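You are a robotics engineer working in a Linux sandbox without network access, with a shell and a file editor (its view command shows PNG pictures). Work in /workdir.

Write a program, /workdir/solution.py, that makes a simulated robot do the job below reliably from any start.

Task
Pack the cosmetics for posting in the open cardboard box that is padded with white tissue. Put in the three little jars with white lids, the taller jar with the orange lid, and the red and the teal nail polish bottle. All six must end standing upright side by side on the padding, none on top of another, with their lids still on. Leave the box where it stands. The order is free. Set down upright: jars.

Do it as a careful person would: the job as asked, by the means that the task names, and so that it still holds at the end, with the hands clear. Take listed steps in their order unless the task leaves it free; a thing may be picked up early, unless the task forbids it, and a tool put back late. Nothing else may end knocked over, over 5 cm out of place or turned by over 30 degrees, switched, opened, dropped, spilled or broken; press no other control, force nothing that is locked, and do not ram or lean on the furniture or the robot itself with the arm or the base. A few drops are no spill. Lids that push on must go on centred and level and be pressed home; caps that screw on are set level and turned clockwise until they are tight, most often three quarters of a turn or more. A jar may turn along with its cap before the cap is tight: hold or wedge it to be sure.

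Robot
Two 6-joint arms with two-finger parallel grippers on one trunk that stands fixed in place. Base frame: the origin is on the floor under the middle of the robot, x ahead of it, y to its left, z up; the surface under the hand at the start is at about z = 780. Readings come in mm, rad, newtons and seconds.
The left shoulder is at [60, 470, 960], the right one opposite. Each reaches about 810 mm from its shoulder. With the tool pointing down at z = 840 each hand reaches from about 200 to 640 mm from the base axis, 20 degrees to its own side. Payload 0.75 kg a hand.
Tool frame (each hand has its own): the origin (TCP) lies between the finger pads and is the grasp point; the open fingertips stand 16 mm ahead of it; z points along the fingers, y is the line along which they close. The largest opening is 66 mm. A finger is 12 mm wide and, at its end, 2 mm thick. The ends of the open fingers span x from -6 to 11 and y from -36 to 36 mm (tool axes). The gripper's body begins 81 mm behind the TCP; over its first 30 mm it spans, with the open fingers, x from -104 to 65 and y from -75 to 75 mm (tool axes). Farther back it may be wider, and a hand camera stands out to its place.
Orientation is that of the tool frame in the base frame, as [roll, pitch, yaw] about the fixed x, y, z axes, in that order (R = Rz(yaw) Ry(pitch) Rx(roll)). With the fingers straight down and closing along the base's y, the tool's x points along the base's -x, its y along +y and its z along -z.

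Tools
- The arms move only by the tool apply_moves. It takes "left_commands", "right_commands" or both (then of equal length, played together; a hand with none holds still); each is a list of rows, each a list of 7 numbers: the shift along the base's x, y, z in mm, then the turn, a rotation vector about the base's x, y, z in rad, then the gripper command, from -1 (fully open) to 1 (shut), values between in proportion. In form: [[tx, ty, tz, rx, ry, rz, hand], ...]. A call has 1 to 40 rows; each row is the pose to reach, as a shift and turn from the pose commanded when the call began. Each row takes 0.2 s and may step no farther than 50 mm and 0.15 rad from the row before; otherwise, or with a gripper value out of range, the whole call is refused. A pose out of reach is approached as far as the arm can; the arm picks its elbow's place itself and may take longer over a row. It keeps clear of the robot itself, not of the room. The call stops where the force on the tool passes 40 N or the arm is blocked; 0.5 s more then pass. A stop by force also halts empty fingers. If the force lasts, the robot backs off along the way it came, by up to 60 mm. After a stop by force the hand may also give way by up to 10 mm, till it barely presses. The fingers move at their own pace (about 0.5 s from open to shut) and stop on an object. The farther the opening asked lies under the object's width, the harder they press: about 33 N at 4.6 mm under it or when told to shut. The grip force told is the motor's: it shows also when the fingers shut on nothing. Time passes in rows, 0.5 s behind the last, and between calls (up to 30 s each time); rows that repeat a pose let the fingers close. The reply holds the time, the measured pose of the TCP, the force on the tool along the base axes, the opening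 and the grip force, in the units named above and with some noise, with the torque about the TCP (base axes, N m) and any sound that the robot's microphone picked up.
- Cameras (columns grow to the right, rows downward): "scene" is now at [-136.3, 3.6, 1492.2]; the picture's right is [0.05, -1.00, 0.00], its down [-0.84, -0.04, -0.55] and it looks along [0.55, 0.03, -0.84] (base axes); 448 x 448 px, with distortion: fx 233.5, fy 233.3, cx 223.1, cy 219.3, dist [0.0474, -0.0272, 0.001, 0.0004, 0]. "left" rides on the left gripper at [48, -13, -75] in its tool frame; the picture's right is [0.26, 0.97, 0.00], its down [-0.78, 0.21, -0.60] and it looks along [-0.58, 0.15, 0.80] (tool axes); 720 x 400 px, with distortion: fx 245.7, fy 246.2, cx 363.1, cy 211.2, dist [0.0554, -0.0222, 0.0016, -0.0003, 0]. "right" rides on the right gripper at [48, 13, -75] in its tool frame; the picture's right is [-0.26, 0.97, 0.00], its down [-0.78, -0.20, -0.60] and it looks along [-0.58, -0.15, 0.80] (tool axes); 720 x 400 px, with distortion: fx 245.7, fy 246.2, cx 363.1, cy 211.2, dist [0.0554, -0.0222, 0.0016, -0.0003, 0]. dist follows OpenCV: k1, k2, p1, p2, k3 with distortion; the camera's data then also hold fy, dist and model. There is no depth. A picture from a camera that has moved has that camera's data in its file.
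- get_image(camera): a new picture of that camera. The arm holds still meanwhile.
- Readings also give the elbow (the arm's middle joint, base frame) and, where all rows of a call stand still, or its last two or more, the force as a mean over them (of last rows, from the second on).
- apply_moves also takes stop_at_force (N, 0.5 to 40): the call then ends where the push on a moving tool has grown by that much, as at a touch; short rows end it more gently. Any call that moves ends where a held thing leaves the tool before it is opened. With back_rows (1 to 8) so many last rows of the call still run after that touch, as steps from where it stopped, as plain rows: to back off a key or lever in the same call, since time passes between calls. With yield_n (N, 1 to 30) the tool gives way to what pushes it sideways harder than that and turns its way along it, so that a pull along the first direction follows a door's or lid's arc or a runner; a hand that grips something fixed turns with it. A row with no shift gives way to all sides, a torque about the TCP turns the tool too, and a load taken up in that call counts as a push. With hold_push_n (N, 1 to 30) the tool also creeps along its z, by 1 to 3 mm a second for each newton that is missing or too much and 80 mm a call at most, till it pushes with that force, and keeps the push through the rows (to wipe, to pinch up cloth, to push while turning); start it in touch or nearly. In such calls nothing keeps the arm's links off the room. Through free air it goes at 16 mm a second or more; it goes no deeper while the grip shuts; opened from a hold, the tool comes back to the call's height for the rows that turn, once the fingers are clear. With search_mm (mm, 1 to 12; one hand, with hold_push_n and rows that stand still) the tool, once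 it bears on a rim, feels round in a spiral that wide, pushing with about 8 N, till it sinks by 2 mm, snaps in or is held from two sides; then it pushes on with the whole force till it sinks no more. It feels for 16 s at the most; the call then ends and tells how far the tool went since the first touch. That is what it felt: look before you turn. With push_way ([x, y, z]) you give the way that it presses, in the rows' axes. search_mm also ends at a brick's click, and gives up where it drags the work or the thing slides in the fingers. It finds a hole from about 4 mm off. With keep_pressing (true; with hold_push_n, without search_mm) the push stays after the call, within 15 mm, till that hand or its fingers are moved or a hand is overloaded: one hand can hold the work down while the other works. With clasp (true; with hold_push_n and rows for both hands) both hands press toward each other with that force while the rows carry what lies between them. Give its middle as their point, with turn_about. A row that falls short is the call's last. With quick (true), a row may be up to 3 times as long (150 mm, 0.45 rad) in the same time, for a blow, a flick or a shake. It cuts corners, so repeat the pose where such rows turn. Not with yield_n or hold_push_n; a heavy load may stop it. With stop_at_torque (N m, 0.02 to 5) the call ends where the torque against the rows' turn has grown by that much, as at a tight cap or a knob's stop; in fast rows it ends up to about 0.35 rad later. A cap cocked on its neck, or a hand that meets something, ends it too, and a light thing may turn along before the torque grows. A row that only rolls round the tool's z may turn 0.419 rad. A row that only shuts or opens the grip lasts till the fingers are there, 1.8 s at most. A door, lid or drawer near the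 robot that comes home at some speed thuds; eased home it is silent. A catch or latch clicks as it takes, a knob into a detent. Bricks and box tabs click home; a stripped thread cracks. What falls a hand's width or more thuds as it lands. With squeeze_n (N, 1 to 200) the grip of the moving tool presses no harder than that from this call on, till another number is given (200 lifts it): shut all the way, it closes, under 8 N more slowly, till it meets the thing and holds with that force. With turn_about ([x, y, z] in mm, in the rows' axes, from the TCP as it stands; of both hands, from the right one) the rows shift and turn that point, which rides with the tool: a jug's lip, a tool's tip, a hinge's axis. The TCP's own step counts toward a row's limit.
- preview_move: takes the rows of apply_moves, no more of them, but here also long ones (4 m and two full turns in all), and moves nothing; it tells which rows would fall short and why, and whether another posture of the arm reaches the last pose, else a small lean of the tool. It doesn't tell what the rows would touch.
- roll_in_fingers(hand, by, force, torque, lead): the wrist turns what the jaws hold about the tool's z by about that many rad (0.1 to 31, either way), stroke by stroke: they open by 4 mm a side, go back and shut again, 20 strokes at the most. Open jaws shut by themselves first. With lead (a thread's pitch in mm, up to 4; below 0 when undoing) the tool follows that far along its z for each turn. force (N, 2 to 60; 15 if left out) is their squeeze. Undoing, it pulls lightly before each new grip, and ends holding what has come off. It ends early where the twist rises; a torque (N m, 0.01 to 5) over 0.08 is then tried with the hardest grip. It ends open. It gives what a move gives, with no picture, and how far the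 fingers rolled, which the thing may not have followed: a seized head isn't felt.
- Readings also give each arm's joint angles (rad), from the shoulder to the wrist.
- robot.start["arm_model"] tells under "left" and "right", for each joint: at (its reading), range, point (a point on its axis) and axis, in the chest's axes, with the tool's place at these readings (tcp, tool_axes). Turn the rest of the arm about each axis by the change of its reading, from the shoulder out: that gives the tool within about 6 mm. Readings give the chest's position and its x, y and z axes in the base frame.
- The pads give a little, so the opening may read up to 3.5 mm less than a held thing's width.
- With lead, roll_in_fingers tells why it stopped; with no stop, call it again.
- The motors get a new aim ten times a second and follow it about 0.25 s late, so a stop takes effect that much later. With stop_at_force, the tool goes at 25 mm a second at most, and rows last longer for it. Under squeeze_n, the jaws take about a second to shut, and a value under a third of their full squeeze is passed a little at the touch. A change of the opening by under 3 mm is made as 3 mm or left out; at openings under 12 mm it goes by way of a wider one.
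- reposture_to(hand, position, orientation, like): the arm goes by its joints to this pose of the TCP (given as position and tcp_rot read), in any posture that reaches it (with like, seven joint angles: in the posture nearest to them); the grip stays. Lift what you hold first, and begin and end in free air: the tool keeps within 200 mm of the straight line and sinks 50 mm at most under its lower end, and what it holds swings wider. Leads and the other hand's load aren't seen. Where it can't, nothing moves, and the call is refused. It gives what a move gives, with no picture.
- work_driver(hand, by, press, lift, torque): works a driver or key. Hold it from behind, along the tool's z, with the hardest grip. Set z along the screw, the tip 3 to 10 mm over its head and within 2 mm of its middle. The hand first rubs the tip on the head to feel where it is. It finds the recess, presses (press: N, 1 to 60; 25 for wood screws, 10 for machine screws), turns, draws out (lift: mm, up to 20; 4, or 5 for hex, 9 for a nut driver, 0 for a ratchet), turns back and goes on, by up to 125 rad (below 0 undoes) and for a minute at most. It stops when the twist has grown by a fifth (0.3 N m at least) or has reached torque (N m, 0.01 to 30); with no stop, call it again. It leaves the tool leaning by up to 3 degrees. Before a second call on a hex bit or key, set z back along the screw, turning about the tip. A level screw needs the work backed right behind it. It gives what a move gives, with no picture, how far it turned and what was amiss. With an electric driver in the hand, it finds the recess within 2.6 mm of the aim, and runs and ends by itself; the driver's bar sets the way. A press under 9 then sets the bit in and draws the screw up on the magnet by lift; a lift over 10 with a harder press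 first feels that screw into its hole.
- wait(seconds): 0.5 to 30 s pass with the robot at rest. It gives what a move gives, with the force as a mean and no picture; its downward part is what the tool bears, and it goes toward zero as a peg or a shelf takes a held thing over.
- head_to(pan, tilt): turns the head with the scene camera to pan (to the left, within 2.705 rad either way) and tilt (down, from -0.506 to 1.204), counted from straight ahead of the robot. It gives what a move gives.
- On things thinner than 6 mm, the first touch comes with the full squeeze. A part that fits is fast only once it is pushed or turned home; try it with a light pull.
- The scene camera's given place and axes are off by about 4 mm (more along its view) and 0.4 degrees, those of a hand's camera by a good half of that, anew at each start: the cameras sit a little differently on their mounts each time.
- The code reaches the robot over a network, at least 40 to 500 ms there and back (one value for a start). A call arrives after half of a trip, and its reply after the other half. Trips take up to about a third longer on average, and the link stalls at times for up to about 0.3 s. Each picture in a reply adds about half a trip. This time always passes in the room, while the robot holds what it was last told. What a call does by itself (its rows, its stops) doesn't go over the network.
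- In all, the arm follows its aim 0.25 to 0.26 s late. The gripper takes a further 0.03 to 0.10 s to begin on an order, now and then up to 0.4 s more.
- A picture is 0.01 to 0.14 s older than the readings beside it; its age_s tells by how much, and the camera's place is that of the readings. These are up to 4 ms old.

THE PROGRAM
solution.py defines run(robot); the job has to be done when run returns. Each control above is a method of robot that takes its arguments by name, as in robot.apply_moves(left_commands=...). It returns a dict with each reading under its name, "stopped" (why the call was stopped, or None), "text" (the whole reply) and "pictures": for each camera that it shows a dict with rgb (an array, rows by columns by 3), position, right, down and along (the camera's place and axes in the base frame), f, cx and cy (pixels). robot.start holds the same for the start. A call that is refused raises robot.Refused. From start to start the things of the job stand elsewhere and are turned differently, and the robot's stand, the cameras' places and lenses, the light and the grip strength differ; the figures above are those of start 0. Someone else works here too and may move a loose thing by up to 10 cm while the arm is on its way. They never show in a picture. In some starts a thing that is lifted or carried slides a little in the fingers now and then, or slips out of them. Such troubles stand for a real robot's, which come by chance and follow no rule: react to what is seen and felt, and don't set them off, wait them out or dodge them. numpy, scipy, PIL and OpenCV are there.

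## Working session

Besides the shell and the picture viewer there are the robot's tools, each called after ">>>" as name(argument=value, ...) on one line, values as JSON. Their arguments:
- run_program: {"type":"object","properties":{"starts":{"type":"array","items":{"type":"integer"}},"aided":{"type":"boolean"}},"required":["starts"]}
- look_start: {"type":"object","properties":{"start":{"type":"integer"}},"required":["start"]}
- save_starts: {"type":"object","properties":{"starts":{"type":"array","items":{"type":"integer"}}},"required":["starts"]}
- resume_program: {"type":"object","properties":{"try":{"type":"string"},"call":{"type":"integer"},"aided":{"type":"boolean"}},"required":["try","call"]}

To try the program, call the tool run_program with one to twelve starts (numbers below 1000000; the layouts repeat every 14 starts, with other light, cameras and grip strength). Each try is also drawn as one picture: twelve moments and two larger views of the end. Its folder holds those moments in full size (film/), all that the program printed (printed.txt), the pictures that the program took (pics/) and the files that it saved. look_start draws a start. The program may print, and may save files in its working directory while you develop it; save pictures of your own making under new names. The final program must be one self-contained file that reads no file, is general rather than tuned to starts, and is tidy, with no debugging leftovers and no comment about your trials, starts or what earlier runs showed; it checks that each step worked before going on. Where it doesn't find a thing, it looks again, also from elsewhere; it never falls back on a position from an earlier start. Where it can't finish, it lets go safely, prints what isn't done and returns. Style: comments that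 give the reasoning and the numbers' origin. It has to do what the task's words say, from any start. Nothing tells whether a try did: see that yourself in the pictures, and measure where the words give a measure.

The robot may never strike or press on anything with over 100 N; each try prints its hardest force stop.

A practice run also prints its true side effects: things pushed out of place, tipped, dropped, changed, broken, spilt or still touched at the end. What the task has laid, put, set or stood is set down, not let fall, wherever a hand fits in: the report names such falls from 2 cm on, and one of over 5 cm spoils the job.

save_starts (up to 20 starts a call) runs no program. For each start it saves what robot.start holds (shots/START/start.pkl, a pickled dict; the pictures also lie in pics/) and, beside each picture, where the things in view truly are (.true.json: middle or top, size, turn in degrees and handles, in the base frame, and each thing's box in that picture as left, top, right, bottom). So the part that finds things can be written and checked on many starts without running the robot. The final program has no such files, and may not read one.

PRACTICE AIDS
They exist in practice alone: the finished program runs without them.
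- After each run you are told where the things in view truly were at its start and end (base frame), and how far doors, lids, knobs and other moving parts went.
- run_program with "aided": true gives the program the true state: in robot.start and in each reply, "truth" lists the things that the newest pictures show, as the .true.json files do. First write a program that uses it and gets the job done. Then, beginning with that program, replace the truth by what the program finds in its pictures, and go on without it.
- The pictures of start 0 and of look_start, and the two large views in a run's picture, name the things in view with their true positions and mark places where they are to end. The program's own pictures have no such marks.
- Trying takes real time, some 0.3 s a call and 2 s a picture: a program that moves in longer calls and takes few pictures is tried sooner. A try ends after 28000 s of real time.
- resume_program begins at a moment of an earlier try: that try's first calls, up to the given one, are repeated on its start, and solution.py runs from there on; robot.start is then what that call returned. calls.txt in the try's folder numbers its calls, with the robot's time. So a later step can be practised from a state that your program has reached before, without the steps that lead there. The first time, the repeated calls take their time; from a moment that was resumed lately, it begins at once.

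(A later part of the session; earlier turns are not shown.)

```bash
cd /workdir && cat src/c_hand.py src/d_plan.py | head -500 | cut -c1-200 | head -c 29000
```

```text
# ----------------------------------------------------------------- the hand

OPEN = 66.0                                  # largest opening
TIPS = 16.0                                  # the fingertips stand this far ahead of the TCP
PAD = 2.0                                    # the middle of the pads lies this far along the tool's x
CAMERA = np.array([48.0, 0.0, -75.0])        # about where either hand's camera sits
RELEASE = 9.0                                # the least opening beyond an item that frees it
# Points on the fingers' rail, on the camera, on the bracket opposite it and on the wrist.
BODY = np.array([(x, y, -81) for x in (-32, 30) for y in (-75, -40, 40, 75)]
                + [(x, y, z) for x, z in ((65, -70), (45, -70), (-104, -81), (-70, -81)) for y in (-22, 22)]
                + [(x, y, -170) for x in (-50, 50) for y in (-25, 25)])
SHOULDER = {'left': np.array([60.0, 470.0, 960.0]), 'right': np.array([60.0, -470.0, 960.0])}
WRIST = 200.0                                # from the wrist's centre to the TCP (arm model)
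ARM_WEIGHTS = np.array([1, 1, 1, WRIST, WRIST, WRIST])   # makes turns count like shifts
LINKS = 606.0                                # upper arm and forearm together (arm model)


def tool_axes(yaw, lean):
    """Fingers down, leaning by `lean` toward the heading `yaw`, closing across that heading."""
    cos, sin, down, ahead = np.broadcast_arrays(np.cos(yaw), np.sin(yaw), np.cos(lean), np.sin(lean))
    rows = [-down * cos, -sin, ahead * cos, -down * sin, cos, ahead * sin, -ahead, 0 * cos, -down]
    return np.stack(rows, -1).reshape(*cos.shape, 3, 3)


def heading(axes):
    return wrap(bearing(axes[..., 1]) - np.pi / 2)


def leaning(axes):
    return np.arctan2(-axes[..., 2, 0], -axes[..., 2, 2])


def finger_points(width, side):
    """Points on a finger's back in tool axes, from its taper in the hand's pictures."""
    back = np.arange(0.0, 71, 10)
    y = side * (width / 2 + np.minimum(2 + 0.42 * back, 27))
    return np.vstack([np.c_[x, y, TIPS - back] for x in (-3 - 0.42 * back, 3 - 0.1 * back, 9 + 0.25 * back)])


def hand_points(width):
    return np.vstack([BODY, finger_points(width, 1), finger_points(width, -1)])


def finger_outline(pose):
    """The edges of the open fingers that stand against the table in the hand's picture."""
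    points, tangents = [], []
    for side in (1, -1):
        corners = np.array([[18, 51.7, -29], [8.3, 33.3, TIPS], [-1.2, 33, TIPS], [-18.8, 38.7, -29]]) * [1, side, 1]
        for a, b, count in zip(corners, corners[1:], (14, 8, 14)):
            points += [a + (b - a) * s for s in np.linspace(0.15, 0.85, count)]
            tangents += [side * (b - a) / np.linalg.norm(b - a)] * count
    return np.array(points) + pose[:3], np.array(tangents), -np.ones(len(points))


class Arm:
    """One arm, moved and read in true coordinates as far as its calibration goes."""

    # Friction holds each joint until its aim is this far off, shoulder to wrist: half of
    # what the joint readings lose at each reversal. At the shoulder that is a centimetre.
    PLAY = np.array([0.002, 0.019, 0.006, 0.0005, 0.003, 0.0005])
    JOINTS = [0, 1, 3, 4, 5, 6]              # the third of the seven readings is a dummy

    def __init__(self, robot, side):
        self.robot, self.side = robot, side
        self.model = robot.start['arm_model'][side]
        self.zero_errors = np.zeros(6)       # true angle less reading, for each joint
        self.offset = np.zeros(3)            # shift into the frame of the head camera
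        self.camera_shift = np.zeros(3)      # true place of the camera less the given one
        self.camera_shifts, self.sightings = [], []
        self.box = None                      # the box as this arm's camera places it
        self.slack = self.push = np.zeros(6)         # each joint's aim less its angle
        self.opening = OPEN
        self.read(robot.start)
        # The hand's picture ends about along the tool's z. This is the normal of that edge.
        picture = robot.start['pictures'][side]
        edge = self.mount(picture)[1] @ [0, 1, 0.9 * picture['cy'] / picture['fy']]
        self.picture_edge = edge / edge[0]

    @property
    def shoulder(self):
        return SHOULDER[self.side] + self.offset

    def chain(self, angles):
        """Place and axes of the tool at these joint angles, and the Jacobian."""
        rotation, shift, points, axes = np.eye(3), np.zeros(3), [], []
        for joint, angle in zip(self.JOINTS, angles):
            point, axis = np.array(self.model['point'][joint]), np.array(self.model['axis'][joint])
            points.append(rotation @ point + shift)
            axes.append(rotation @ axis)
            rotation = rotation @ turn(axis * (angle - self.model['at'][joint]))
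            shift = points[-1] - rotation @ point
        tcp = rotation @ self.model['tcp'] + shift
        return tcp, rotation, np.vstack([np.cross(axes, tcp - np.array(points)).T, np.array(axes).T])

    def true_pose(self, reading, zero_errors, offset):
        position, axes, angles, told = reading
        true = self.chain(angles + zero_errors)
        return position + true[0] - told[0] + offset, true[1] @ told[1].T @ axes

    def read(self, reply):
        self.angles = np.array(reply[self.side + '_joint angles'])[self.JOINTS]
        self.reading = (np.array(reply[self.side + '_position'], float),
                        Rotation.from_euler('xyz', reply[self.side + '_tcp_rot']).as_matrix(),
                        self.angles, self.chain(self.angles))
        self.position, self.axes = self.true_pose(self.reading, self.zero_errors, self.offset)
        self.width = reply[self.side + '_gripper_width']

    def play(self, path):
        """Send a list of (angles, slack) as rows, with the present opening; False if stopped."""
        before = self.angles
        poses = [self.chain(angles + slack)[:2] for angles, slack in [(before, self.slack), *path]]
        grip = 1 - 2 * self.opening / OPEN
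        for first in range(0, len(path), 40):
            (origin, axes), *rest = poses[first:first + 41]
            rows = [np.r_[position - origin, turn_vector(turned @ axes.T), grip].tolist() for position, turned in rest]
            reply = self.robot.apply_moves(**{self.side + '_commands': rows})
            self.read(reply)
            if reply['stopped']:
                self.slack = np.zeros(6)
                return False
        # A joint that moved is at the end of its play; one that stuck has built up a push.
        angles, slack = path[-1]
        self.push = (slack + angles - self.angles).clip(-self.PLAY - 0.04, self.PLAY + 0.04)
        self.slack = np.where(abs(self.angles - before) > 0.003, slack.clip(-self.PLAY, self.PLAY), self.push)
        return True

    def reach_for(self, angles, position, axes):
        """Joint angles near the given ones that bring the chain to this pose."""
        for _ in range(2):
            tcp, turned, jacobian = self.chain(angles + self.zero_errors)
            lack = np.r_[position - tcp, turn_vector(axes @ turned.T)] * ARM_WEIGHTS
            jacobian = jacobian * ARM_WEIGHTS[:, None]
            # The slight damping only tells where the arm is stretched or the wrist straight.
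            angles = angles + np.linalg.solve(jacobian.T @ jacobian + 30 * np.eye(6), jacobian.T @ lack)
            angles[2] = max(angles[2], 0.5)          # the elbow is straight at 0.2
        return angles

    def move(self, position, axes):
        """Go straight to a pose; False if the arm was stopped.

        The rows ask for what the readings still lack, and each joint that reverses is
        sent through its play at once. Without that the tool strays by up to 20 mm.
        """
        shift, rotation = position - self.position, turn_vector(axes @ self.axes.T)
        # Under half of what a row may do, which leaves room for the play and carries gently.
        count = int(max(np.linalg.norm(shift) / 20, np.linalg.norm(rotation) / 0.07)) + 1
        origin, turned, _ = self.chain(self.angles + self.zero_errors)
        angles, slack, path = self.angles, self.slack, []
        for part in np.arange(1, count + 1) / count:
            after = self.reach_for(angles, origin + part * shift, turn(part * rotation) @ turned)
            way = np.sign(after - angles) * (abs(after - angles) > 0.0007)
            wanted = np.where(way * slack < self.PLAY * abs(way), way * self.PLAY, slack)
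            if not path and abs(wanted - slack).max() > 0.02:
                path += [(angles, (slack + wanted) / 2), (angles, wanted)]
            angles, slack = after, wanted
            path.append((angles, slack))
        # After a longer way the soft joints need about half a second more to come to rest.
        return self.play(path + path[-1:] * (3 if count > 2 else 0))

    def lower(self, xy, axes, z, fine_below):
        """Go straight down to `z` or to a touch; True at a touch.

        The force readings are blurred by friction, but a touch is plain in the height,
        which stops following. The soft joints press 0.5 to 1.4 N for each mm that it
        lacks. Where no touch is due, more must be lacking than the play can explain.
        """
        lack, straightening = 0.0, 3
        while self.position[2] > z + 1:
            height = self.position[2]
            step = min(np.clip(height - fine_below, 4, 4 if lack else 12), max(height - z, 2))
            if straightening and np.linalg.norm(xy - self.position[:2]) > 2.5 and height > fine_below:
                step, straightening = 4, straightening - 1
            if not self.move(np.r_[xy, height - step], axes):
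                return True
            gone = height - self.position[2]
            lack = 0.0 if gone > 0.6 * step else lack + step - gone
            if lack:                         # against a hindrance even a joint that moves is strained
                self.slack = self.push
            if lack > (7 if height < fine_below else 15):
                return True
        return False

    def grip(self, opening):
        """Take any push back, so that the hand won't drop, and set the fingers."""
        slack = self.slack.clip(-self.PLAY / 2, self.PLAY / 2)
        if (abs(self.slack) > self.PLAY + 0.004).any():
            self.play([(self.angles, (slack + self.slack) / 2), (self.angles, slack)])
        self.opening = min(opening, OPEN)
        self.play([(self.angles, self.slack)] * 3)           # the fingers take up to a second

    def picture(self):
        return self.robot.get_image(camera=self.side)['pictures'][self.side]

    def look(self):
        return self.view(self.picture())

    def mount(self, picture):
        """The camera's given place and axes in tool axes."""
        position, axes = self.reading[:2]
        return (axes.T @ (picture['position'] - position),
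                axes.T @ np.array([picture['right'], picture['down'], picture['along']]).T)

    def view(self, picture):
        """The hand's picture from where the camera truly is, with the fingers masked."""
        eye, axes = self.mount(picture)
        view = View(picture, self.position + self.axes @ (eye + self.camera_shift), self.axes @ axes)
        for side in (1, -1):
            finger = np.vstack([finger_points(self.width, side), [-19, side * (self.width / 2 + 4), -29]])
            view.hide(self.position + finger @ self.axes.T, 6)
        view.read_colours()
        return view

    def find_camera(self, picture):
        """Learn how far the camera is off its given place, by where it shows the open fingers."""
        view = self.view(picture)
        view.eye, view.axes = self.mount(picture)
        view.free[:] = 1
        pose, _ = fit_outline(view, view.grey, finger_outline, np.zeros(5), [1.5, 1.5, 2.5, 0, 0], 0.2)
        self.camera_shifts.append(-pose[:3])
        self.camera_shift = np.median(self.camera_shifts, axis=0)

    def learn(self, view, marks):
        """Refit the joints' zero errors to all marks so far; returns where this view now has these.

        A mark is (its place by the head camera, its place in this view, its half width).
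        Constant errors in the joints explain the hand's true pose to a millimetre or two.
        """
        eye = self.axes.T @ (view.eye - self.position)
        self.sightings.append((self.reading, eye, [(tuple(place), radius, self.axes.T @ (seen - self.position))
                                                   for place, seen, radius in marks]))
        places = sorted({mark[:2] for sighting in self.sightings for mark in sighting[2]})
        # What each unknown may come to: the joints' errors, the offset, and each place's
        # error. Among themselves the head camera has caps to 2 mm and the box to 5.
        spread = np.r_[np.radians([1.2, 1, 1.2, 2, 2.5, 3]), 10, 10, 1.5,
                       np.repeat([5 if radius > 30 else 2 for _, radius in places], 2)]

        def misses(x):
            values, out = x * spread, [x]
            for reading, eye, marks in self.sightings:
                position, axes = self.true_pose(reading, values[:6], values[6:9])
                for place, radius, seen in marks:
                    nudge = values[9:].reshape(-1, 2)[places.index((place, radius))]
                    miss = axes.T @ (np.r_[nudge, 0] + place - position) - seen
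                    # The direction is good to a mm; the distance comes from the mark's
                    # half width, which is good to a quarter of a pixel.
                    distance = np.linalg.norm(seen - eye)
                    ray = (seen - eye) / distance
                    blur = 1 + distance ** 2 / (4 * view.focal[0] * min(radius, 25))
                    out += [miss - ray * (miss @ ray), [miss @ ray / blur]]
            return np.concatenate(out)

        values = least_squares(misses, 0 * spread, loss='soft_l1', f_scale=2, max_nfev=15).x * spread
        self.zero_errors, self.offset = values[:6], values[6:9]
        self.position, self.axes = self.true_pose(self.reading, self.zero_errors, self.offset)
        return [self.position + self.axes @ seen for _, _, seen in self.sightings[-1][2]]


# ----------------------------------------------------------------- planning
# The hand comes straight down, and all it could hit are upright prisms. So only its
# lowest pose needs checking. Poses come in arrays, and so do the gaps that they leave.

CARRY = 20.0                                 # a carried thing clears what it passes by this much
# Farther back the hand hides the item from its camera, farther on the camera gets too low.
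LEANS = np.linspace(-0.2, 0.55, 11)


def prism_gap(beside, above):
    """Least distance from a prism, given how far points are beside it and above its top."""
    return np.where((beside > 0) & (above > 0), np.sqrt(beside ** 2 + above ** 2), np.maximum(beside, above)).min(-1)


def posed(points, places, axes):
    """x, y and z of a body's points, with one row for each of its poses."""
    turned = (axes.reshape(-1, 3) @ points.T.astype(axes.dtype)).reshape(len(axes), 3, -1)
    return (turned + places[..., None]).transpose(1, 0, 2)


def item_gaps(points, prisms):
    return [prism_gap(np.sqrt((points[0] - x) ** 2 + (points[1] - y) ** 2) - radius, points[2] - top)
            for x, y, radius, top in prisms]


def wall_gap(points, inside):
    """The distance from the walls of a body given in the box's axes, inside or outside it."""
    u, v = abs(points[0]), abs(points[1])
    if inside:
        return prism_gap(np.minimum(BOX_INNER[0] - u, BOX_INNER[1] - v), points[2] - RIM)
    return prism_gap(np.maximum(u - BOX_HALF[0], v - BOX_HALF[1]), points[2] - RIM)


def risk(gaps):
    """One number to minimise: each 3 mm less of a gap counts e times more."""
    return sum(np.exp(-np.clip(gap, -60, 60) / 3) for gap in gaps)


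def posture_risk(shoulder, tcp, axes, rise):
    """How badly the arm suits a hand that has to get to `tcp` and to `rise` above it."""
    fingers = axes[..., 2]
    wrist = tcp - WRIST * fingers - shoulder
    out, low = np.hypot(wrist[:, 0], wrist[:, 1]), wrist[:, 2]
    outward = (fingers[:, :2] * wrist[:, :2]).sum(1) / out
    # Upper arm and forearm are alike, so the forearm dips by half the elbow's bend.
    slopes = [np.arctan2(z, out) - np.arccos(np.minimum(np.hypot(out, z) / LINKS, 1)) for z in (low, low + rise)]
    # Near a straight wrist its two rolling joints swing wildly; it folds by 2.2 rad at most.
    bend = np.sin(slopes[0]) * outward - np.cos(slopes[0]) * fingers[:, 2]
    fold = np.cos(slopes[1]) * outward + np.sin(slopes[1]) * fingers[:, 2]
    # Upright hands are liked a little better, and the last joint stays within 2 rad of its 3.
    roll = abs(wrap(heading(axes) - bearing(wrist)))
    return (risk([LINKS - 12 - np.hypot(out, low + rise), 60 * (bend - 0.2), 100 * (fold + 0.55)])
            + 0.3 * np.minimum(1 - fingers[:, 2] ** 2, 0.3) + 0.003 * roll ** 2 + 10 * (roll - 2).clip(0))


def rise_over(packed):
    """How far above the box's floor an item is carried in."""
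    return max([RIM - FLOOR] + [item.height for item in packed]) + CARRY + 3


def packing_risk(plans, todo, packed, release=RELEASE):
    """Risk of each plan: an array of (u, v, yaw, lean) for each item, in the box's axes."""
    total = 0
    standing = [(item, *item.spot) for item in packed]
    for (item, shoulder, grasp_risks), (u, v, yaw, lean) in zip(todo, plans.transpose(1, 2, 0)):
        axes = tool_axes(yaw, lean)
        tcp = np.c_[u, v, np.full_like(u, FLOOR + item.grip)] - PAD * axes[..., 0]
        hand = posed(hand_points(2 * item.cap + release), tcp, axes)
        gaps = [wall_gap(hand, True), np.minimum(BOX_INNER[0] - abs(u), BOX_INNER[1] - abs(v)) - item.radius - 1]
        for other, x, y in standing:
            gaps += item_gaps(hand, other.prisms((*np.float32([x, y]).reshape(2, -1, 1), FLOOR)))
            gaps.append(np.hypot(u - x, v - y) - item.radius - other.radius - 1)
        # The item stays upright, so it has to be picked up with the same lean.
        total = (total + risk(gaps) + np.interp(lean, LEANS, grasp_risks)
                 + posture_risk(shoulder, tcp, axes, rise_over(other for other, *_ in standing)))
        standing.append((item, u, v))
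    return total


def release_opening(step, entry, packed):
    """How wide to open in the box, so as to touch neither the item nor what is round it."""
    releases = np.arange(RELEASE, 18, 2)
    risks = [packing_risk(step[None, None], [entry], packed, release) + 2 * risk([release / 2]) for release in releases]
    return 2 * entry[0].cap + releases[np.argmin(risks)]


def plan_packing(todo, packed, hint=None):
    """Choose spot, heading and lean for all items still to pack, by evolving many plans.

    `todo` holds each item, its arm's shoulder in the box's axes and the risk of
    picking it up at each of LEANS. `hint` is an earlier plan to go on from.
    """
    count, rounds = 96, 200 * len(todo) // (1 if hint is None else 4)
    each = np.arange(count)
    headings = [bearing(-shoulder) for _, shoulder, _ in todo]

    def fresh():
        plans = RNG.uniform(-1, 1, (count, len(todo), 4)) * [85, 30, 1.5, 0.4]
        plans[..., 2] += headings
        return plans

    def rate(plans):
        plans[..., 3] = plans[..., 3].clip(LEANS[0], LEANS[-1])
        return packing_risk(plans.astype(np.float32), todo, packed)

    plans = fresh()
    if hint is not None:
        plans[:count // 4] = hint
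    risks = rate(plans)
    for step in range(rounds):
        trial = plans.copy()
        one, other = RNG.integers(0, len(todo), (2, count))
        kind = RNG.random(count)
        nudges = RNG.normal(size=plans.shape) * [20, 12, 0.6, 0.15] * np.exp(RNG.uniform(-3, 0, (count, 1, 1)))
        nudges *= RNG.random(plans.shape) < 0.6
        # Mostly one item is nudged; else it is placed anew, two swap spots, or all are nudged.
        trial[each, one] += nudges[each, one]
        trial[kind > 0.8] += nudges[kind > 0.8] / 4
        anew, swap = kind < 0.1, (kind > 0.1) & (kind < 0.2)
        trial[anew, one[anew]] = fresh()[anew, one[anew]]
        trial[swap, one[swap], :2] = plans[swap, other[swap], :2]
        trial[swap, other[swap], :2] = plans[swap, one[swap], :2]
        trial_risks = rate(trial)
        better = trial_risks < risks
        plans[better], risks[better] = trial[better], trial_risks[better]
        if step > rounds / 3 and step % (rounds // 12) == 0:      # the better half multiplies
            keep = np.tile(np.argsort(risks)[:count // 2], 2)
            plans, risks = plans[keep], risks[keep]
    log('   plan risk', risks.min())
    return plans[risks.argmin()]


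class Table:
    """What stands on the table, and how a hand gets at things there."""

    CLUTTER = TABLE + 55                     # the manicure things at the back are about so high

    def __init__(self, box, items):
        self.box, self.items = box, items
        # Between the places where the items first stand the table is free; 110 mm
        # behind the farthest, other things begin.
        places = np.array([box[:2]] + [item.last for item in items if item.last is not None])
        self.strip = places.min(0) - 20, places.max(0) + 20
        self.clutter = places[:, 0].max() + 110

    def prisms(self, but=None):
        found = []
        for item in self.items:
            if item.spot is not None:
                found += item.prisms(np.r_[box_to_base(self.box, item.spot), FLOOR])
            elif item.foot is not None and item is not but:
                found += item.prisms(item.foot, item.axis)
        return found

    def clear_height(self, points, way):
        """The TCP's height at which a body clears all that is within 30 mm of its way."""
        parts, height = np.linspace(0, 1, 12)[:, None], TABLE
        for (start, first), (end, last) in zip(way, way[1:]):
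            x, y, z = posed(points, (start + parts * (end - start)) * [1, 1, 0],
                            turn(parts * turn_vector(last @ first.T)) @ first)
            near_box = (abs(base_to_box(self.box, np.stack([x, y], -1))) < BOX_HALF + 30).all(-1)
            tops = [np.where(near_box, RIM + 3, TABLE), np.where(x > self.clutter - 30, self.CLUTTER, TABLE)]
            tops += [np.where(np.hypot(x - u, y - v) < radius + 30, top, TABLE) for u, v, radius, top in self.prisms()]
            height = max(height, (np.max(tops, axis=0) + CARRY - z).max())
        return height

    def crowding(self, item, points):
        """The risk that bodies at the item's place touch the box or something else."""
        x, y, z = points
        u, v = np.moveaxis(base_to_box(self.box, np.stack([x, y], -1)), -1, 0)
        gaps = np.array([wall_gap((u, v, z), False), *item_gaps(points, self.prisms(item))])
        # The things at the back have gaps between them, so their zone is only shunned.
        return risk(gaps - 4) + (10 - prism_gap(self.clutter - x, z - self.CLUTTER)).clip(0) / 30

    def hand_risk(self, item, shoulder, tcp, axes, opening):
        hand = posed(hand_points(opening), tcp, axes)
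        return (self.crowding(item, hand) + risk([hand[2, :, :len(BODY)].min(1) - TABLE - 6])
                + posture_risk(shoulder, tcp, axes, 115))

    def grasps(self, item, shoulder, leans):
        """For each lean: the best heading to take a standing item with, and its risk."""
        yaws = np.radians(np.arange(-180, 180, 5))
        axes = tool_axes(yaws, leans[:, None]).reshape(-1, 3, 3)
        risks = self.hand_risk(item, shoulder, item.foot + item.grip * UP - PAD * axes[..., 0], axes, item.opening)
        risks = risks.reshape(len(leans), -1)
        return yaws[risks.argmin(1)], risks.min(1)

    def plan_turning(self, item, shoulder, count=12000):
        """Choose among many random ways to take a lying item and to put it down again.

        Fingers that slant toward its foot by 45 degrees slant the other way once it
        stands. If it is only shifted, there must be room for that at its new place.
        Returns the tool's pose for taking, the foot and the tool's axes for putting,
        whether it then stands, and its width where it is taken.
        """
        upright, by_cap, flip = RNG.random(count) < 0.6, RNG.random(count) < 0.5, RNG.choice([-1, 1], count)
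        along = np.where(by_cap, (item.neck + item.height) / 2, 0.6 * item.neck)[:, None]
        width = 2 * np.where(by_cap, item.cap, item.body)
        tilt = RNG.uniform(-0.35, 0.35, count) * (RNG.random(count) < 0.3)       # away from a wall
        opening = min(2 * item.body + 20, OPEN)

        def side_grasp(foot, axis, slant, tilt):
            axes = turn(axis * tilt[:, None]) @ tool_axes(bearing(axis * flip[:, None]), -flip * slant)
            tcp = foot + axis * along - PAD * axes[..., 0]
            lowest = posed(hand_points(opening)[len(BODY):], 0 * tcp, axes)[2].min(1)
            tcp[:, 2] = np.maximum(tcp[:, 2], TABLE + 3 - lowest)
            return tcp, axes, self.hand_risk(item, shoulder, tcp, axes, opening)

        slant = np.where(upright, RNG.uniform(0.5, 1.05, count), RNG.uniform(-0.5, 0.5, count))
        tcp, axes, risks = side_grasp(item.foot, item.axis, slant, tilt)
        turns = (turn(UP * RNG.uniform(-np.pi, np.pi, (count, 1)))
                 @ turn(np.cross(item.axis, UP) * np.pi / 2 * upright[:, None]))
        low, high = np.clip(item.last - 130, *self.strip), np.clip(item.last + 130, *self.strip)
        feet = np.c_[RNG.uniform(low, high, (count, 2)), np.where(upright, TABLE, item.foot[2])]
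        feet[:, :2] -= (turns @ item.axis)[:, :2] * item.height / 2
        put = turns @ axes
        risks += self.hand_risk(item, shoulder, feet + np.einsum('nij,nj->ni', turns, tcp - item.foot), put, opening)
        # At its new place it needs room all round for the next grasp.
        middle = (item.foot + item.top) / 2
        risks += self.crowding(item, posed((item.hull() - middle) * 1.6 + middle - item.foot, feet, turns))
        lying_axes = np.where(upright[:, None], item.axis, turns @ item.axis)
        risks += np.where(upright, 0, 1 + side_grasp(feet, lying_axes, 0.6, 0 * tilt)[2])
        best = np.argmin(risks + 5 * tilt ** 2 + 0.001 * np.linalg.norm(feet[:, :2] - item.last, axis=1))
        log('   turning risk', risks[best], tilt[best])
        return (tcp[best], axes[best]), (feet[best], put[best]), upright[best], width[best]
```

```bash
cd /workdir && cat src/e_job.py src/z_dev.py
```

```text
# ------------------------------------------------------------------ the job

# Here a hand hides nothing from the head camera and is out of the other arm's way.
PARK = {'left': np.array([300.0, 380.0, 1060.0]), 'right': np.array([300.0, -380.0, 1060.0])}
HOVER = 42.0                                 # from a cap to the TCP for the aiming look
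CRUISE = TABLE + 145                         # here the fingertips pass over the tallest item
SETBACKS = 8                                 # an item is given up after so many


class Surprise(Exception):
    """Something is not as expected, so the table has to be looked over anew."""


class Job:
    def __init__(self, robot):
        self.robot = robot
        self.arms = [Arm(robot, side) for side in ('left', 'right')]
        self.arm = None                      # the one at work
        self.items = cosmetics()
        self.overview = self.table = None    # the head's last view, and what is known from it
        self.plan = {}                       # item: (u, v, yaw, lean) in the box's axes
        self.held = None
        self.load = None                     # the held item's hull in tool axes
        self.home = None                     # where it was taken: its foot and the tool's axes
        self.gripped = 0.0                   # the opening when it was taken

    def packed(self):
        return [item for item in self.items if item.spot is not None]

    def queue(self):
        """The items still to pack. A tall one that lies waits till there is room to stand it up."""
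        todo = [item for item in self.items if item.spot is None and item.setbacks < SETBACKS]
        return sorted(todo, key=lambda item: item.lying and item.colour != 'white')

    def arm_for(self, xy):
        return self.arms[int(xy[1] < 0)]

    # Moving about

    def travel(self, position, axes, arm=None):
        """Rise as far as need be, cross over to `position` and come down to it."""
        arm = arm or self.arm
        ends = [(arm.position, arm.axes), (position, axes)]
        # A hand that leans far is set upright for the way, which keeps the wrist off its limits.
        inner = [(p, a if abs(leaning(a)) < 0.6 else tool_axes(heading(a), 0.0)) for p, a in ends]
        # The wrist can't turn through its back, so a wide turn goes by way of the middle.
        rolls = [wrap(heading(a) - bearing(p - arm.shoulder)) for p, a in inner]
        if abs(rolls[0] - rolls[1]) > 2:
            middle, lean = (arm.position + position) / 2, np.mean([leaning(a) for _, a in inner])
            inner.insert(1, (middle, tool_axes(bearing(middle - arm.shoulder) + np.mean(rolls), lean)))
        way = [ends[0], *inner, ends[1]]
        height = CRUISE
        if self.held:
            height = self.table.clear_height(np.vstack([hand_points(arm.width), self.load]), way)
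        way = [ends[0], *[(np.r_[p[:2], max(p[2], height)], a) for p, a in way], ends[1]]
        for before, after in zip(way, way[1:]):
            if np.linalg.norm(after[0] - before[0]) > 6 or abs(after[1] - before[1]).max() > 0.02:
                if not arm.move(*after):
                    raise Surprise('the %s arm was stopped on its way' % arm.side)

    def park(self, arm):
        if np.linalg.norm(arm.position - PARK[arm.side]) > 40:
            self.travel(PARK[arm.side], tool_axes(0.0, 0.0), arm)

    def take_arm(self, xy):
        """Get the arm on this side of the table ready for work, and the other out of its way."""
        arm = self.arm_for(xy)
        self.park(self.arms[1 - self.arms.index(arm)])
        self.arm = arm
        if not arm.sightings:
            self.calibrate()
        if arm.box is None:
            self.place_box()
        return arm

    # Looking

    def look_at(self, points, distance, roll=0.0, lean=0.0):
        """The hand's view of some points, from as near the given posture as the arm reaches."""
        arm, middle = self.arm, points.mean(0)
        more_roll, more_lean = np.mgrid[-0.8:0.8:9j, 0:0.5:6j].reshape(2, -1)
        axes = tool_axes(bearing(middle - arm.shoulder) + roll + more_roll, np.minimum(lean + more_lean, 0.55))
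        # The points go to the picture's upper edge, as far from the fingers as they can.
        aside = (((points - middle) @ axes + [0, 0, distance]) @ arm.picture_edge).max(1)
        tcp = middle + axes[..., 0] * aside[:, None] - axes @ (CAMERA + [0, 0, distance])
        tcp[:, 2] = np.maximum(tcp[:, 2], CRUISE)
        best = np.argmin(posture_risk(arm.shoulder, tcp, axes, 0) + more_roll ** 2 + more_lean ** 2)
        arm.opening = OPEN
        self.travel(tcp[best], axes[best])
        picture = arm.picture()
        if len(arm.camera_shifts) < 3 and arm.width > OPEN - 2:
            arm.find_camera(picture)
        return arm.view(picture)

    def survey(self):
        """Find the box and the standing items with the head camera."""
        for arm in self.arms:
            self.park(arm)
        # At a tilt of 0.95 the table fills the middle of the picture.
        for pan, tilt in ((0.0, 0.95), (0.25, 0.8), (-0.25, 1.1)):
            self.robot.head_to(pan=pan, tilt=tilt)
            self.overview = View(self.robot.get_image(camera='scene')['pictures']['scene'])
            self.overview.read_colours()
            box = search_box(self.overview)
            if box is not None:
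                break
        else:
            raise Surprise('the box is not to be seen')
        for colour in ('white', 'red', 'teal', 'orange'):
            group = [item for item in self.items if item.colour == colour and item.spot is None and not item.lying]
            if group:
                place_standing(self.overview, group, box)
        if self.table is None:
            self.table = Table(box, self.items)
        # The box looks alike from both ends, but the spots in it must keep their meaning.
        box[2] = self.table.box[2] + wrap(box[2] - self.table.box[2], np.pi)
        if abs((box - self.table.box) * [1, 1, BOX_HALF[0]]).max() > 8:
            self.table.box = box
            for arm in self.arms:
                arm.box = None
        log('survey', self.table.box, [(i.name, i.foot) for i in self.items])

    def calibrate(self):
        """Look at the items on the arm's side from three postures, and learn its errors from them."""
        arm = self.arm
        group = [item for item in self.items
                 if item.foot is not None and not item.lying and self.arm_for(item.foot) is arm]
        for distance, roll, lean in ((280, 0.0, 0.0), (220, 0.9, 0.0), (240, -0.6, 0.3)) if group else ():
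            view = self.look_at(np.vstack([item.hull() for item in group]), distance, roll, lean)
            seen = [(item, sight(view, item, item.foot, 20 if arm.sightings else 40)) for item in group]
            arm.learn(view, [(item.top, top, item.cap) for item, top in seen if top is not None])
        log('calib', arm.side, np.degrees(arm.zero_errors), arm.offset, arm.camera_shift)

    def place_box(self):
        """Find the box as the arm's own camera has it, from two sides; its ends are marks too."""
        arm, box = self.arm, self.table.box
        ends = np.array([[BOX_INNER[0], 0], [-BOX_INNER[0], 0]])
        found = []
        for roll, lean in ((0.5, 0.0), (-0.5, 0.0), (0.0, 0.3), (1.0, 0.2)):
            view = self.look_at(rim_corners(box), 230, roll, lean)
            seen, rim, share = refit_box(view, found[-1] if found else box, 18)
            log('   box view', np.r_[seen[:2] - box[:2], rim - RIM, np.degrees(seen[2] - box[2])], round(share, 2))
            if share > 0.6:
                first, second = arm.learn(view, [(np.r_[box_to_base(box, end), RIM], np.r_[box_to_base(seen, end), rim],
                                                  BOX_INNER[1]) for end in ends])
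                found.append(np.r_[(first + second)[:2] / 2, box[2] + wrap(bearing(first - second) - box[2])])
            if len(found) > 1 and abs((found[-1] - found[-2]) * [1, 1, BOX_HALF[0]]).max() < 6:
                arm.box = (found[-1] + found[-2]) / 2
                log('calib box', arm.side, np.degrees(arm.zero_errors), arm.offset, arm.box[:2] - box[:2])
                return
        raise Surprise('the box is not where it stood')

    def inspect(self, roll):
        """Look into the box; returns the packed items that should show there but don't."""
        arm = self.arm
        view = self.look_at(rim_corners(arm.box), 200, roll)
        box, rim, share = refit_box(view, arm.box, 9)
        log('   inspect', np.r_[box[:2] - arm.box[:2], rim - RIM, np.degrees(box[2] - arm.box[2])], round(share, 2))
        if share < 0.6:
            box, rim = arm.box, RIM
        unseen = []
        for item in self.packed():
            if FLOOR + item.height > TISSUE:
                top = sight(view, item, np.r_[box_to_base(box, item.spot), FLOOR + rim - RIM], 10, 2)
                log('   packed', item.name, item.spot, None if top is None else base_to_box(box, top))
                if top is None:
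                    unseen.append(item)
                else:
                    item.spot, item.last, item.in_doubt = base_to_box(box, top), top[:2], False
        return unseen

    def examine(self, view, item, xy, within):
        """The item's foot and axis if a hand's view shows it near `xy`, else None."""
        def vacant(place):
            return all(np.linalg.norm(place[:2] - other.last) > 25 for other in self.items
                       if other is not item and (other.foot is not None or other.spot is not None))

        for floor, inside in ((TABLE, False), (FLOOR, True)):
            for place, _ in search_standing(view, item, xy, within, floor)[:4]:
                if vacant(place) and in_box(self.arm.box, place) == inside:
                    top = sight(view, item, np.r_[place, floor], 6, 3)
                    if top is not None:
                        return np.r_[top[:2], floor], UP
        fits = [fit_lying(view, item, place, TABLE) for place, _ in search_colour(view, item, xy, within)[:4]
                if vacant(place) and not in_box(self.arm.box, place)]
        log('   lying fits', fits)
        # Lying items rate about 0.6, standing ones and the things round about under 0.3.
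        best = max(fits, key=lambda fit: fit[2], default=None)
        return best[:2] if best and best[2] > 0.35 else None

    def find(self, item):
        """Look for an item where it last was, where the head camera shows its colour, then all over."""
        places = [] if item.last is None else [item.last]
        places += [xy for xy, _ in search_colour(self.overview, item, *WORK_AREA)[:3]]
        places += [self.table.box[:2], *[WORK_AREA[0] + [-20, y] for y in (130, 330, -330, -130)]]
        for xy in places:
            self.take_arm(xy)
            before = None
            # Two views from different sides have to agree, which a look-alike seldom does.
            for roll, distance, within in ((0.0, 280, 110), (0.6, 220, 50), (-0.6, 220, 50)):
                # The hand stays before the things at the back, some of which are tall.
                area = View.grid(np.minimum(xy, [self.table.clutter, np.inf]), within, within, TABLE + 20)
                view = self.look_at(area.reshape(-1, 3), distance, roll + RNG.uniform(-0.2, 0.2))
                found = self.examine(view, item, xy, within)
                log('find', item.name, xy, found)
                if found is None and before is None:
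                    break
                if found is not None:
                    if before and np.linalg.norm(found[0] - before[0]) < 10 and found[1] @ before[1] > 0.96:
                        axis = found[1] + before[1]
                        item.settle((found[0] + before[0]) / 2, axis / np.linalg.norm(axis))
                        if in_box(self.arm.box, item.foot):
                            item.foot, item.spot = None, base_to_box(self.arm.box, item.foot)
                        return True
                    before, xy = found, (found[0] + found[1] * item.height / 2)[:2]
        return False

    # Handling

    def grasp(self, item, tcp, axes, opening, width):
        """Come down on an item and take it; `width` is what the fingers should find."""
        arm = self.arm
        arm.opening = opening
        if arm.lower(tcp[:2], axes, tcp[2], tcp[2] + 4) and arm.position[2] > tcp[2] + 5:
            raise Surprise('the fingers met something on the way down to the %s' % item.name)
        log('   pos err', arm.position - tcp)
        load = (item.hull() - arm.position) @ arm.axes
        arm.grip(0)
        log('   width', arm.width)
        # The pads give, so the opening reads up to 3.5 mm less.
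        if not -5 < arm.width - width < 2.5:
            raise Surprise('the fingers did not close on the %s' % item.name)
        # Closing, the fingers have brought it to their middle.
        self.load = load - [0, load[:2, 1].mean(), 0]
        self.held, self.home, self.gripped = item, (item.foot, arm.axes), arm.width
        item.foot = None

    def pick(self, item, lean):
        """Take a standing item by its lid or cap, aiming with a look from just above."""
        arm = self.arm
        axes = tool_axes(self.table.grasps(item, arm.shoulder, np.array([lean]))[0][0], lean)
        arm.opening = OPEN
        self.travel(item.top - HOVER * axes[:, 2], axes)
        view = arm.look()
        top = sight(view, item, item.foot, 14)
        if top is None:
            item.foot = None
            raise Surprise('the %s is not where it stood' % item.name)
        top, = arm.learn(view, [(item.top, top, item.cap)])
        log('   top', top - item.top)
        # The cap's size in the picture tells its height about as well as the arm's readings do.
        item.settle(np.r_[top[:2], (top[2] - item.height + TABLE) / 2], UP)
        self.grasp(item, item.foot + item.grip * UP - PAD * axes[:, 0], axes, item.opening, 2 * item.cap)

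    def carried(self):
        """The held item's hull in the base frame."""
        return self.arm.position + self.load @ self.arm.axes.T

    def over(self, foot, axes):
        """The TCP's place that brings the held item's foot to this point."""
        return foot - axes @ self.load[0]

    def holding(self):
        return self.held is not None and self.arm.width > self.gripped - 5

    def check_hold(self):
        """See whether the upright item has slid down in the fingers; returns the view."""
        arm, item, top = self.arm, self.held, self.carried()[1]
        if not self.holding():
            raise Surprise('the %s has slipped out' % item.name)
        view = arm.look()
        fits = [fit_cap(view, item, top - slide * UP, [1.5, 1.5, 3, 0, 0]) for slide in (0, 8, 16, 24)]
        pose, share = max(fits, key=lambda fit: fit[1] - 0.005 * abs(fit[0][2] - top[2]))
        log('   in hand', pose[:3] - top, share, 'width', arm.width, [round(f[1], 2) for f in fits])
        if share > 0.6 and np.linalg.norm(pose[:3] - top) > 5:
            self.load = self.load + (pose[:3] - top) @ arm.axes * [1, 0, 1]
            log('   SLID')
        return view

    def set_down(self, foot, axes, opening, doubt=np.inf):
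        """Lower the held item till it rests and leave it, unless that is over `doubt` too high."""
        arm, item, target = self.arm, self.held, self.over(foot, axes)
        touch = arm.lower(target[:2], axes, target[2] - 15, target[2] + 9)
        log('   touch', touch, arm.position - target)
        if not self.holding():
            raise Surprise('the %s has slipped out' % item.name)
        if self.carried()[0, 2] > foot[2] + doubt:
            self.check_hold()
            if self.carried()[0, 2] > foot[2] + doubt:
                raise Surprise('the %s met something on its way down' % item.name)
        item.last = self.carried()[:2, :2].mean(0)
        self.let_go(opening)

    def let_go(self, opening):
        """Open, and draw the fingers straight up from where they held, the first part with care."""
        arm = self.arm
        xy, axes = arm.position[:2], arm.axes
        log('   before', arm.position)
        arm.grip(opening)
        self.held = None
        log('   opened', arm.position[:2] - xy, arm.position[2], opening)
        for z in (arm.position[2] + 10, arm.position[2] + 30, CRUISE):
            if CRUISE >= z > arm.position[2] + 5:
                arm.move(np.r_[xy, z], axes)
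                log('   up', arm.position[:2] - xy)

    def replan(self):
        """Plan for all that are left; returns the next one's step and its opening for letting go."""
        todo = [item for item in self.queue() if item.foot is not None]
        entries = []
        for item in todo:
            shoulder = self.arm_for(item.foot).shoulder
            entries.append((item, np.r_[base_to_box(self.table.box, shoulder), shoulder[2]],
                            0 * LEANS if item.lying else self.table.grasps(item, shoulder, LEANS)[1]))
        hint = [self.plan[item] for item in todo] if set(todo) <= set(self.plan) else None
        self.plan = dict(zip(todo, plan_packing(entries, self.packed(), hint)))
        return self.plan[todo[0]], release_opening(self.plan[todo[0]], entries[0], self.packed())

    def pack(self, item):
        """Move a standing item to its spot in the box."""
        arm = self.take_arm(item.foot)
        step, opening = self.replan()
        spot, (yaw, lean) = step[:2], step[2:]
        log(item.name, self.plan[item] * [1, 1, 57.3, 57.3])
        self.pick(item, lean)
        above = FLOOR + rise_over(self.packed())
        if not arm.move(self.over(np.r_[self.home[0][:2], above], arm.axes), arm.axes):
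            raise Surprise('the %s came loose or was caught as it was lifted' % item.name)
        self.check_hold()
        if TIPS - self.load[1, 2] < 13:
            raise Surprise('the %s has slid to the fingertips' % item.name)
        axes = tool_axes(yaw + arm.box[2], lean)
        self.travel(self.over(np.r_[box_to_base(arm.box, spot), above], axes), axes)
        # The descent is aimed by the rim as it shows from here.
        view = self.check_hold()
        view.hide(self.carried(), 5)
        box, rim, share = refit_box(view, arm.box, 9)
        log('   box', np.r_[box[:2] - arm.box[:2], rim - RIM, np.degrees(box[2] - arm.box[2])], round(share, 2))
        if share < 0.6:
            arm.box = None
            raise Surprise('the box is not where it stood')
        self.set_down(np.r_[box_to_base(box, spot), FLOOR], tool_axes(yaw + box[2], lean), opening, 10)
        item.spot = base_to_box(box, item.last)
        # Two of the jars vanish in the tissue; for them the touch at full depth has to do.
        if FLOOR + item.height > TISSUE and item in self.inspect(0.0) and item in self.inspect(0.7):
            spot, item.spot = item.spot, None
            if not self.find(item):
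                item.spot, item.in_doubt = spot, True

    def stand_up(self, item):
        """Stand a lying item up on the table or, where the hand has no room for that, shift it."""
        arm = self.take_arm(item.foot)
        take, put, upright, width = self.table.plan_turning(item, arm.shoulder)
        log('turning', item.name, upright, width, take[0], np.degrees([heading(take[1]), leaning(take[1])]), put[0], np.degrees([heading(put[1]), leaning(put[1])]))
        arm.opening = min(width + 24, OPEN)
        # Below this height the way down is felt for; the open fingers still clear the item here.
        self.travel(take[0] + (2 * item.radius + 15) * UP, take[1])
        self.grasp(item, *take, arm.opening, width)
        self.travel(self.over(put[0] + 25 * UP, put[1]), put[1])
        self.set_down(*put, width + 20)

    def advance(self, item):
        """Take the next step with this item."""
        if item.foot is not None and not item.lying:
            self.pack(item)
            return
        # One that lies may have been waiting for long, so it is looked at afresh.
        item.foot = None
        if not self.find(item):
            item.setbacks += SETBACKS // 2
            raise Surprise('the %s is not to be found' % item.name)
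        if item.lying and item is self.queue()[0]:
            item.setbacks += 1
            self.stand_up(item)

    def recover(self):
        """Put back what the hand holds, let go, and raise the hand."""
        arm = self.arm
        if self.holding():
            foot, axes = self.home
            if np.linalg.norm(self.carried()[0, :2] - foot[:2]) > 15:
                self.travel(self.over(foot + 45 * UP, axes), axes)
            self.set_down(foot, axes, self.gripped + 18)
            return
        if self.held:
            self.held.last = self.carried()[0, :2]
        self.let_go(arm.opening or max(arm.width, self.gripped) + 12)

    def run(self):
        upset, mishaps = True, 0
        while self.queue() and mishaps < 3 * SETBACKS:
            item = None
            try:
                if upset:
                    if self.arm:
                        self.recover()
                    self.survey()
                    upset = False
                # A missing item comes first, since it may be in the way of the others.
                item = min(self.queue(), key=lambda item: item.foot is not None)
                self.advance(item)
            except (Surprise, self.robot.Refused) as mishap:
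                print('Looking again:', mishap)
                log('SURPRISE', mishap)
                upset, mishaps = True, mishaps + 1
                if item:
                    item.setbacks += 1
        self.finish(upset)

    def finish(self, upset):
        """Leave with empty hands, and tell what isn't done."""
        try:
            if upset and self.arm:
                self.recover()
            for arm in self.arms:
                self.park(arm)
        except (Surprise, self.robot.Refused) as mishap:
            print('The hands could not be cleared:', mishap)
        for item in self.items:
            if item.spot is None:
                print('Not done: the %s is not in the box.' % item.name)
            elif item.in_doubt:
                print('Not sure: the %s was set into the box but is not seen standing there.' % item.name)


def run(robot):
    Job(robot).run()


import pickle, time, traceback
np.set_printoptions(suppress=True, precision=1, linewidth=250)
LINES = []
def log(*a):
    LINES.append('[%d] ' % len(CALLS) + ' '.join(('%.2f' % x if isinstance(x, float) else str(x)) for x in a).replace('\n', '').replace('array', ''))
CALLS = []
class Recorder:
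    def __init__(s, r): s.r = r; s.start = r.start; s.Refused = r.Refused
    def __getattr__(s, name):
        def f(**k):
            o = getattr(s.r, name)(**k); CALLS.append((name, k, o))
            if o.get('stopped'): log('STOPPED', o['stopped'])
            return o
        return f
_run = run
def run(robot):
    t = time.time()
    try: _run(Recorder(robot))
    except Exception:
        log(traceback.format_exc()); print(traceback.format_exc()[-700:])
    log('END real %.0f s, clock' % (time.time() - t), [c[2]['clock'] for c in CALLS if 'clock' in c[2]][-1:])
    open('log.txt', 'w').write('\n'.join(LINES) + '\n')
    pickle.dump((robot.start, CALLS), open('calls.pkl', 'wb'))
```

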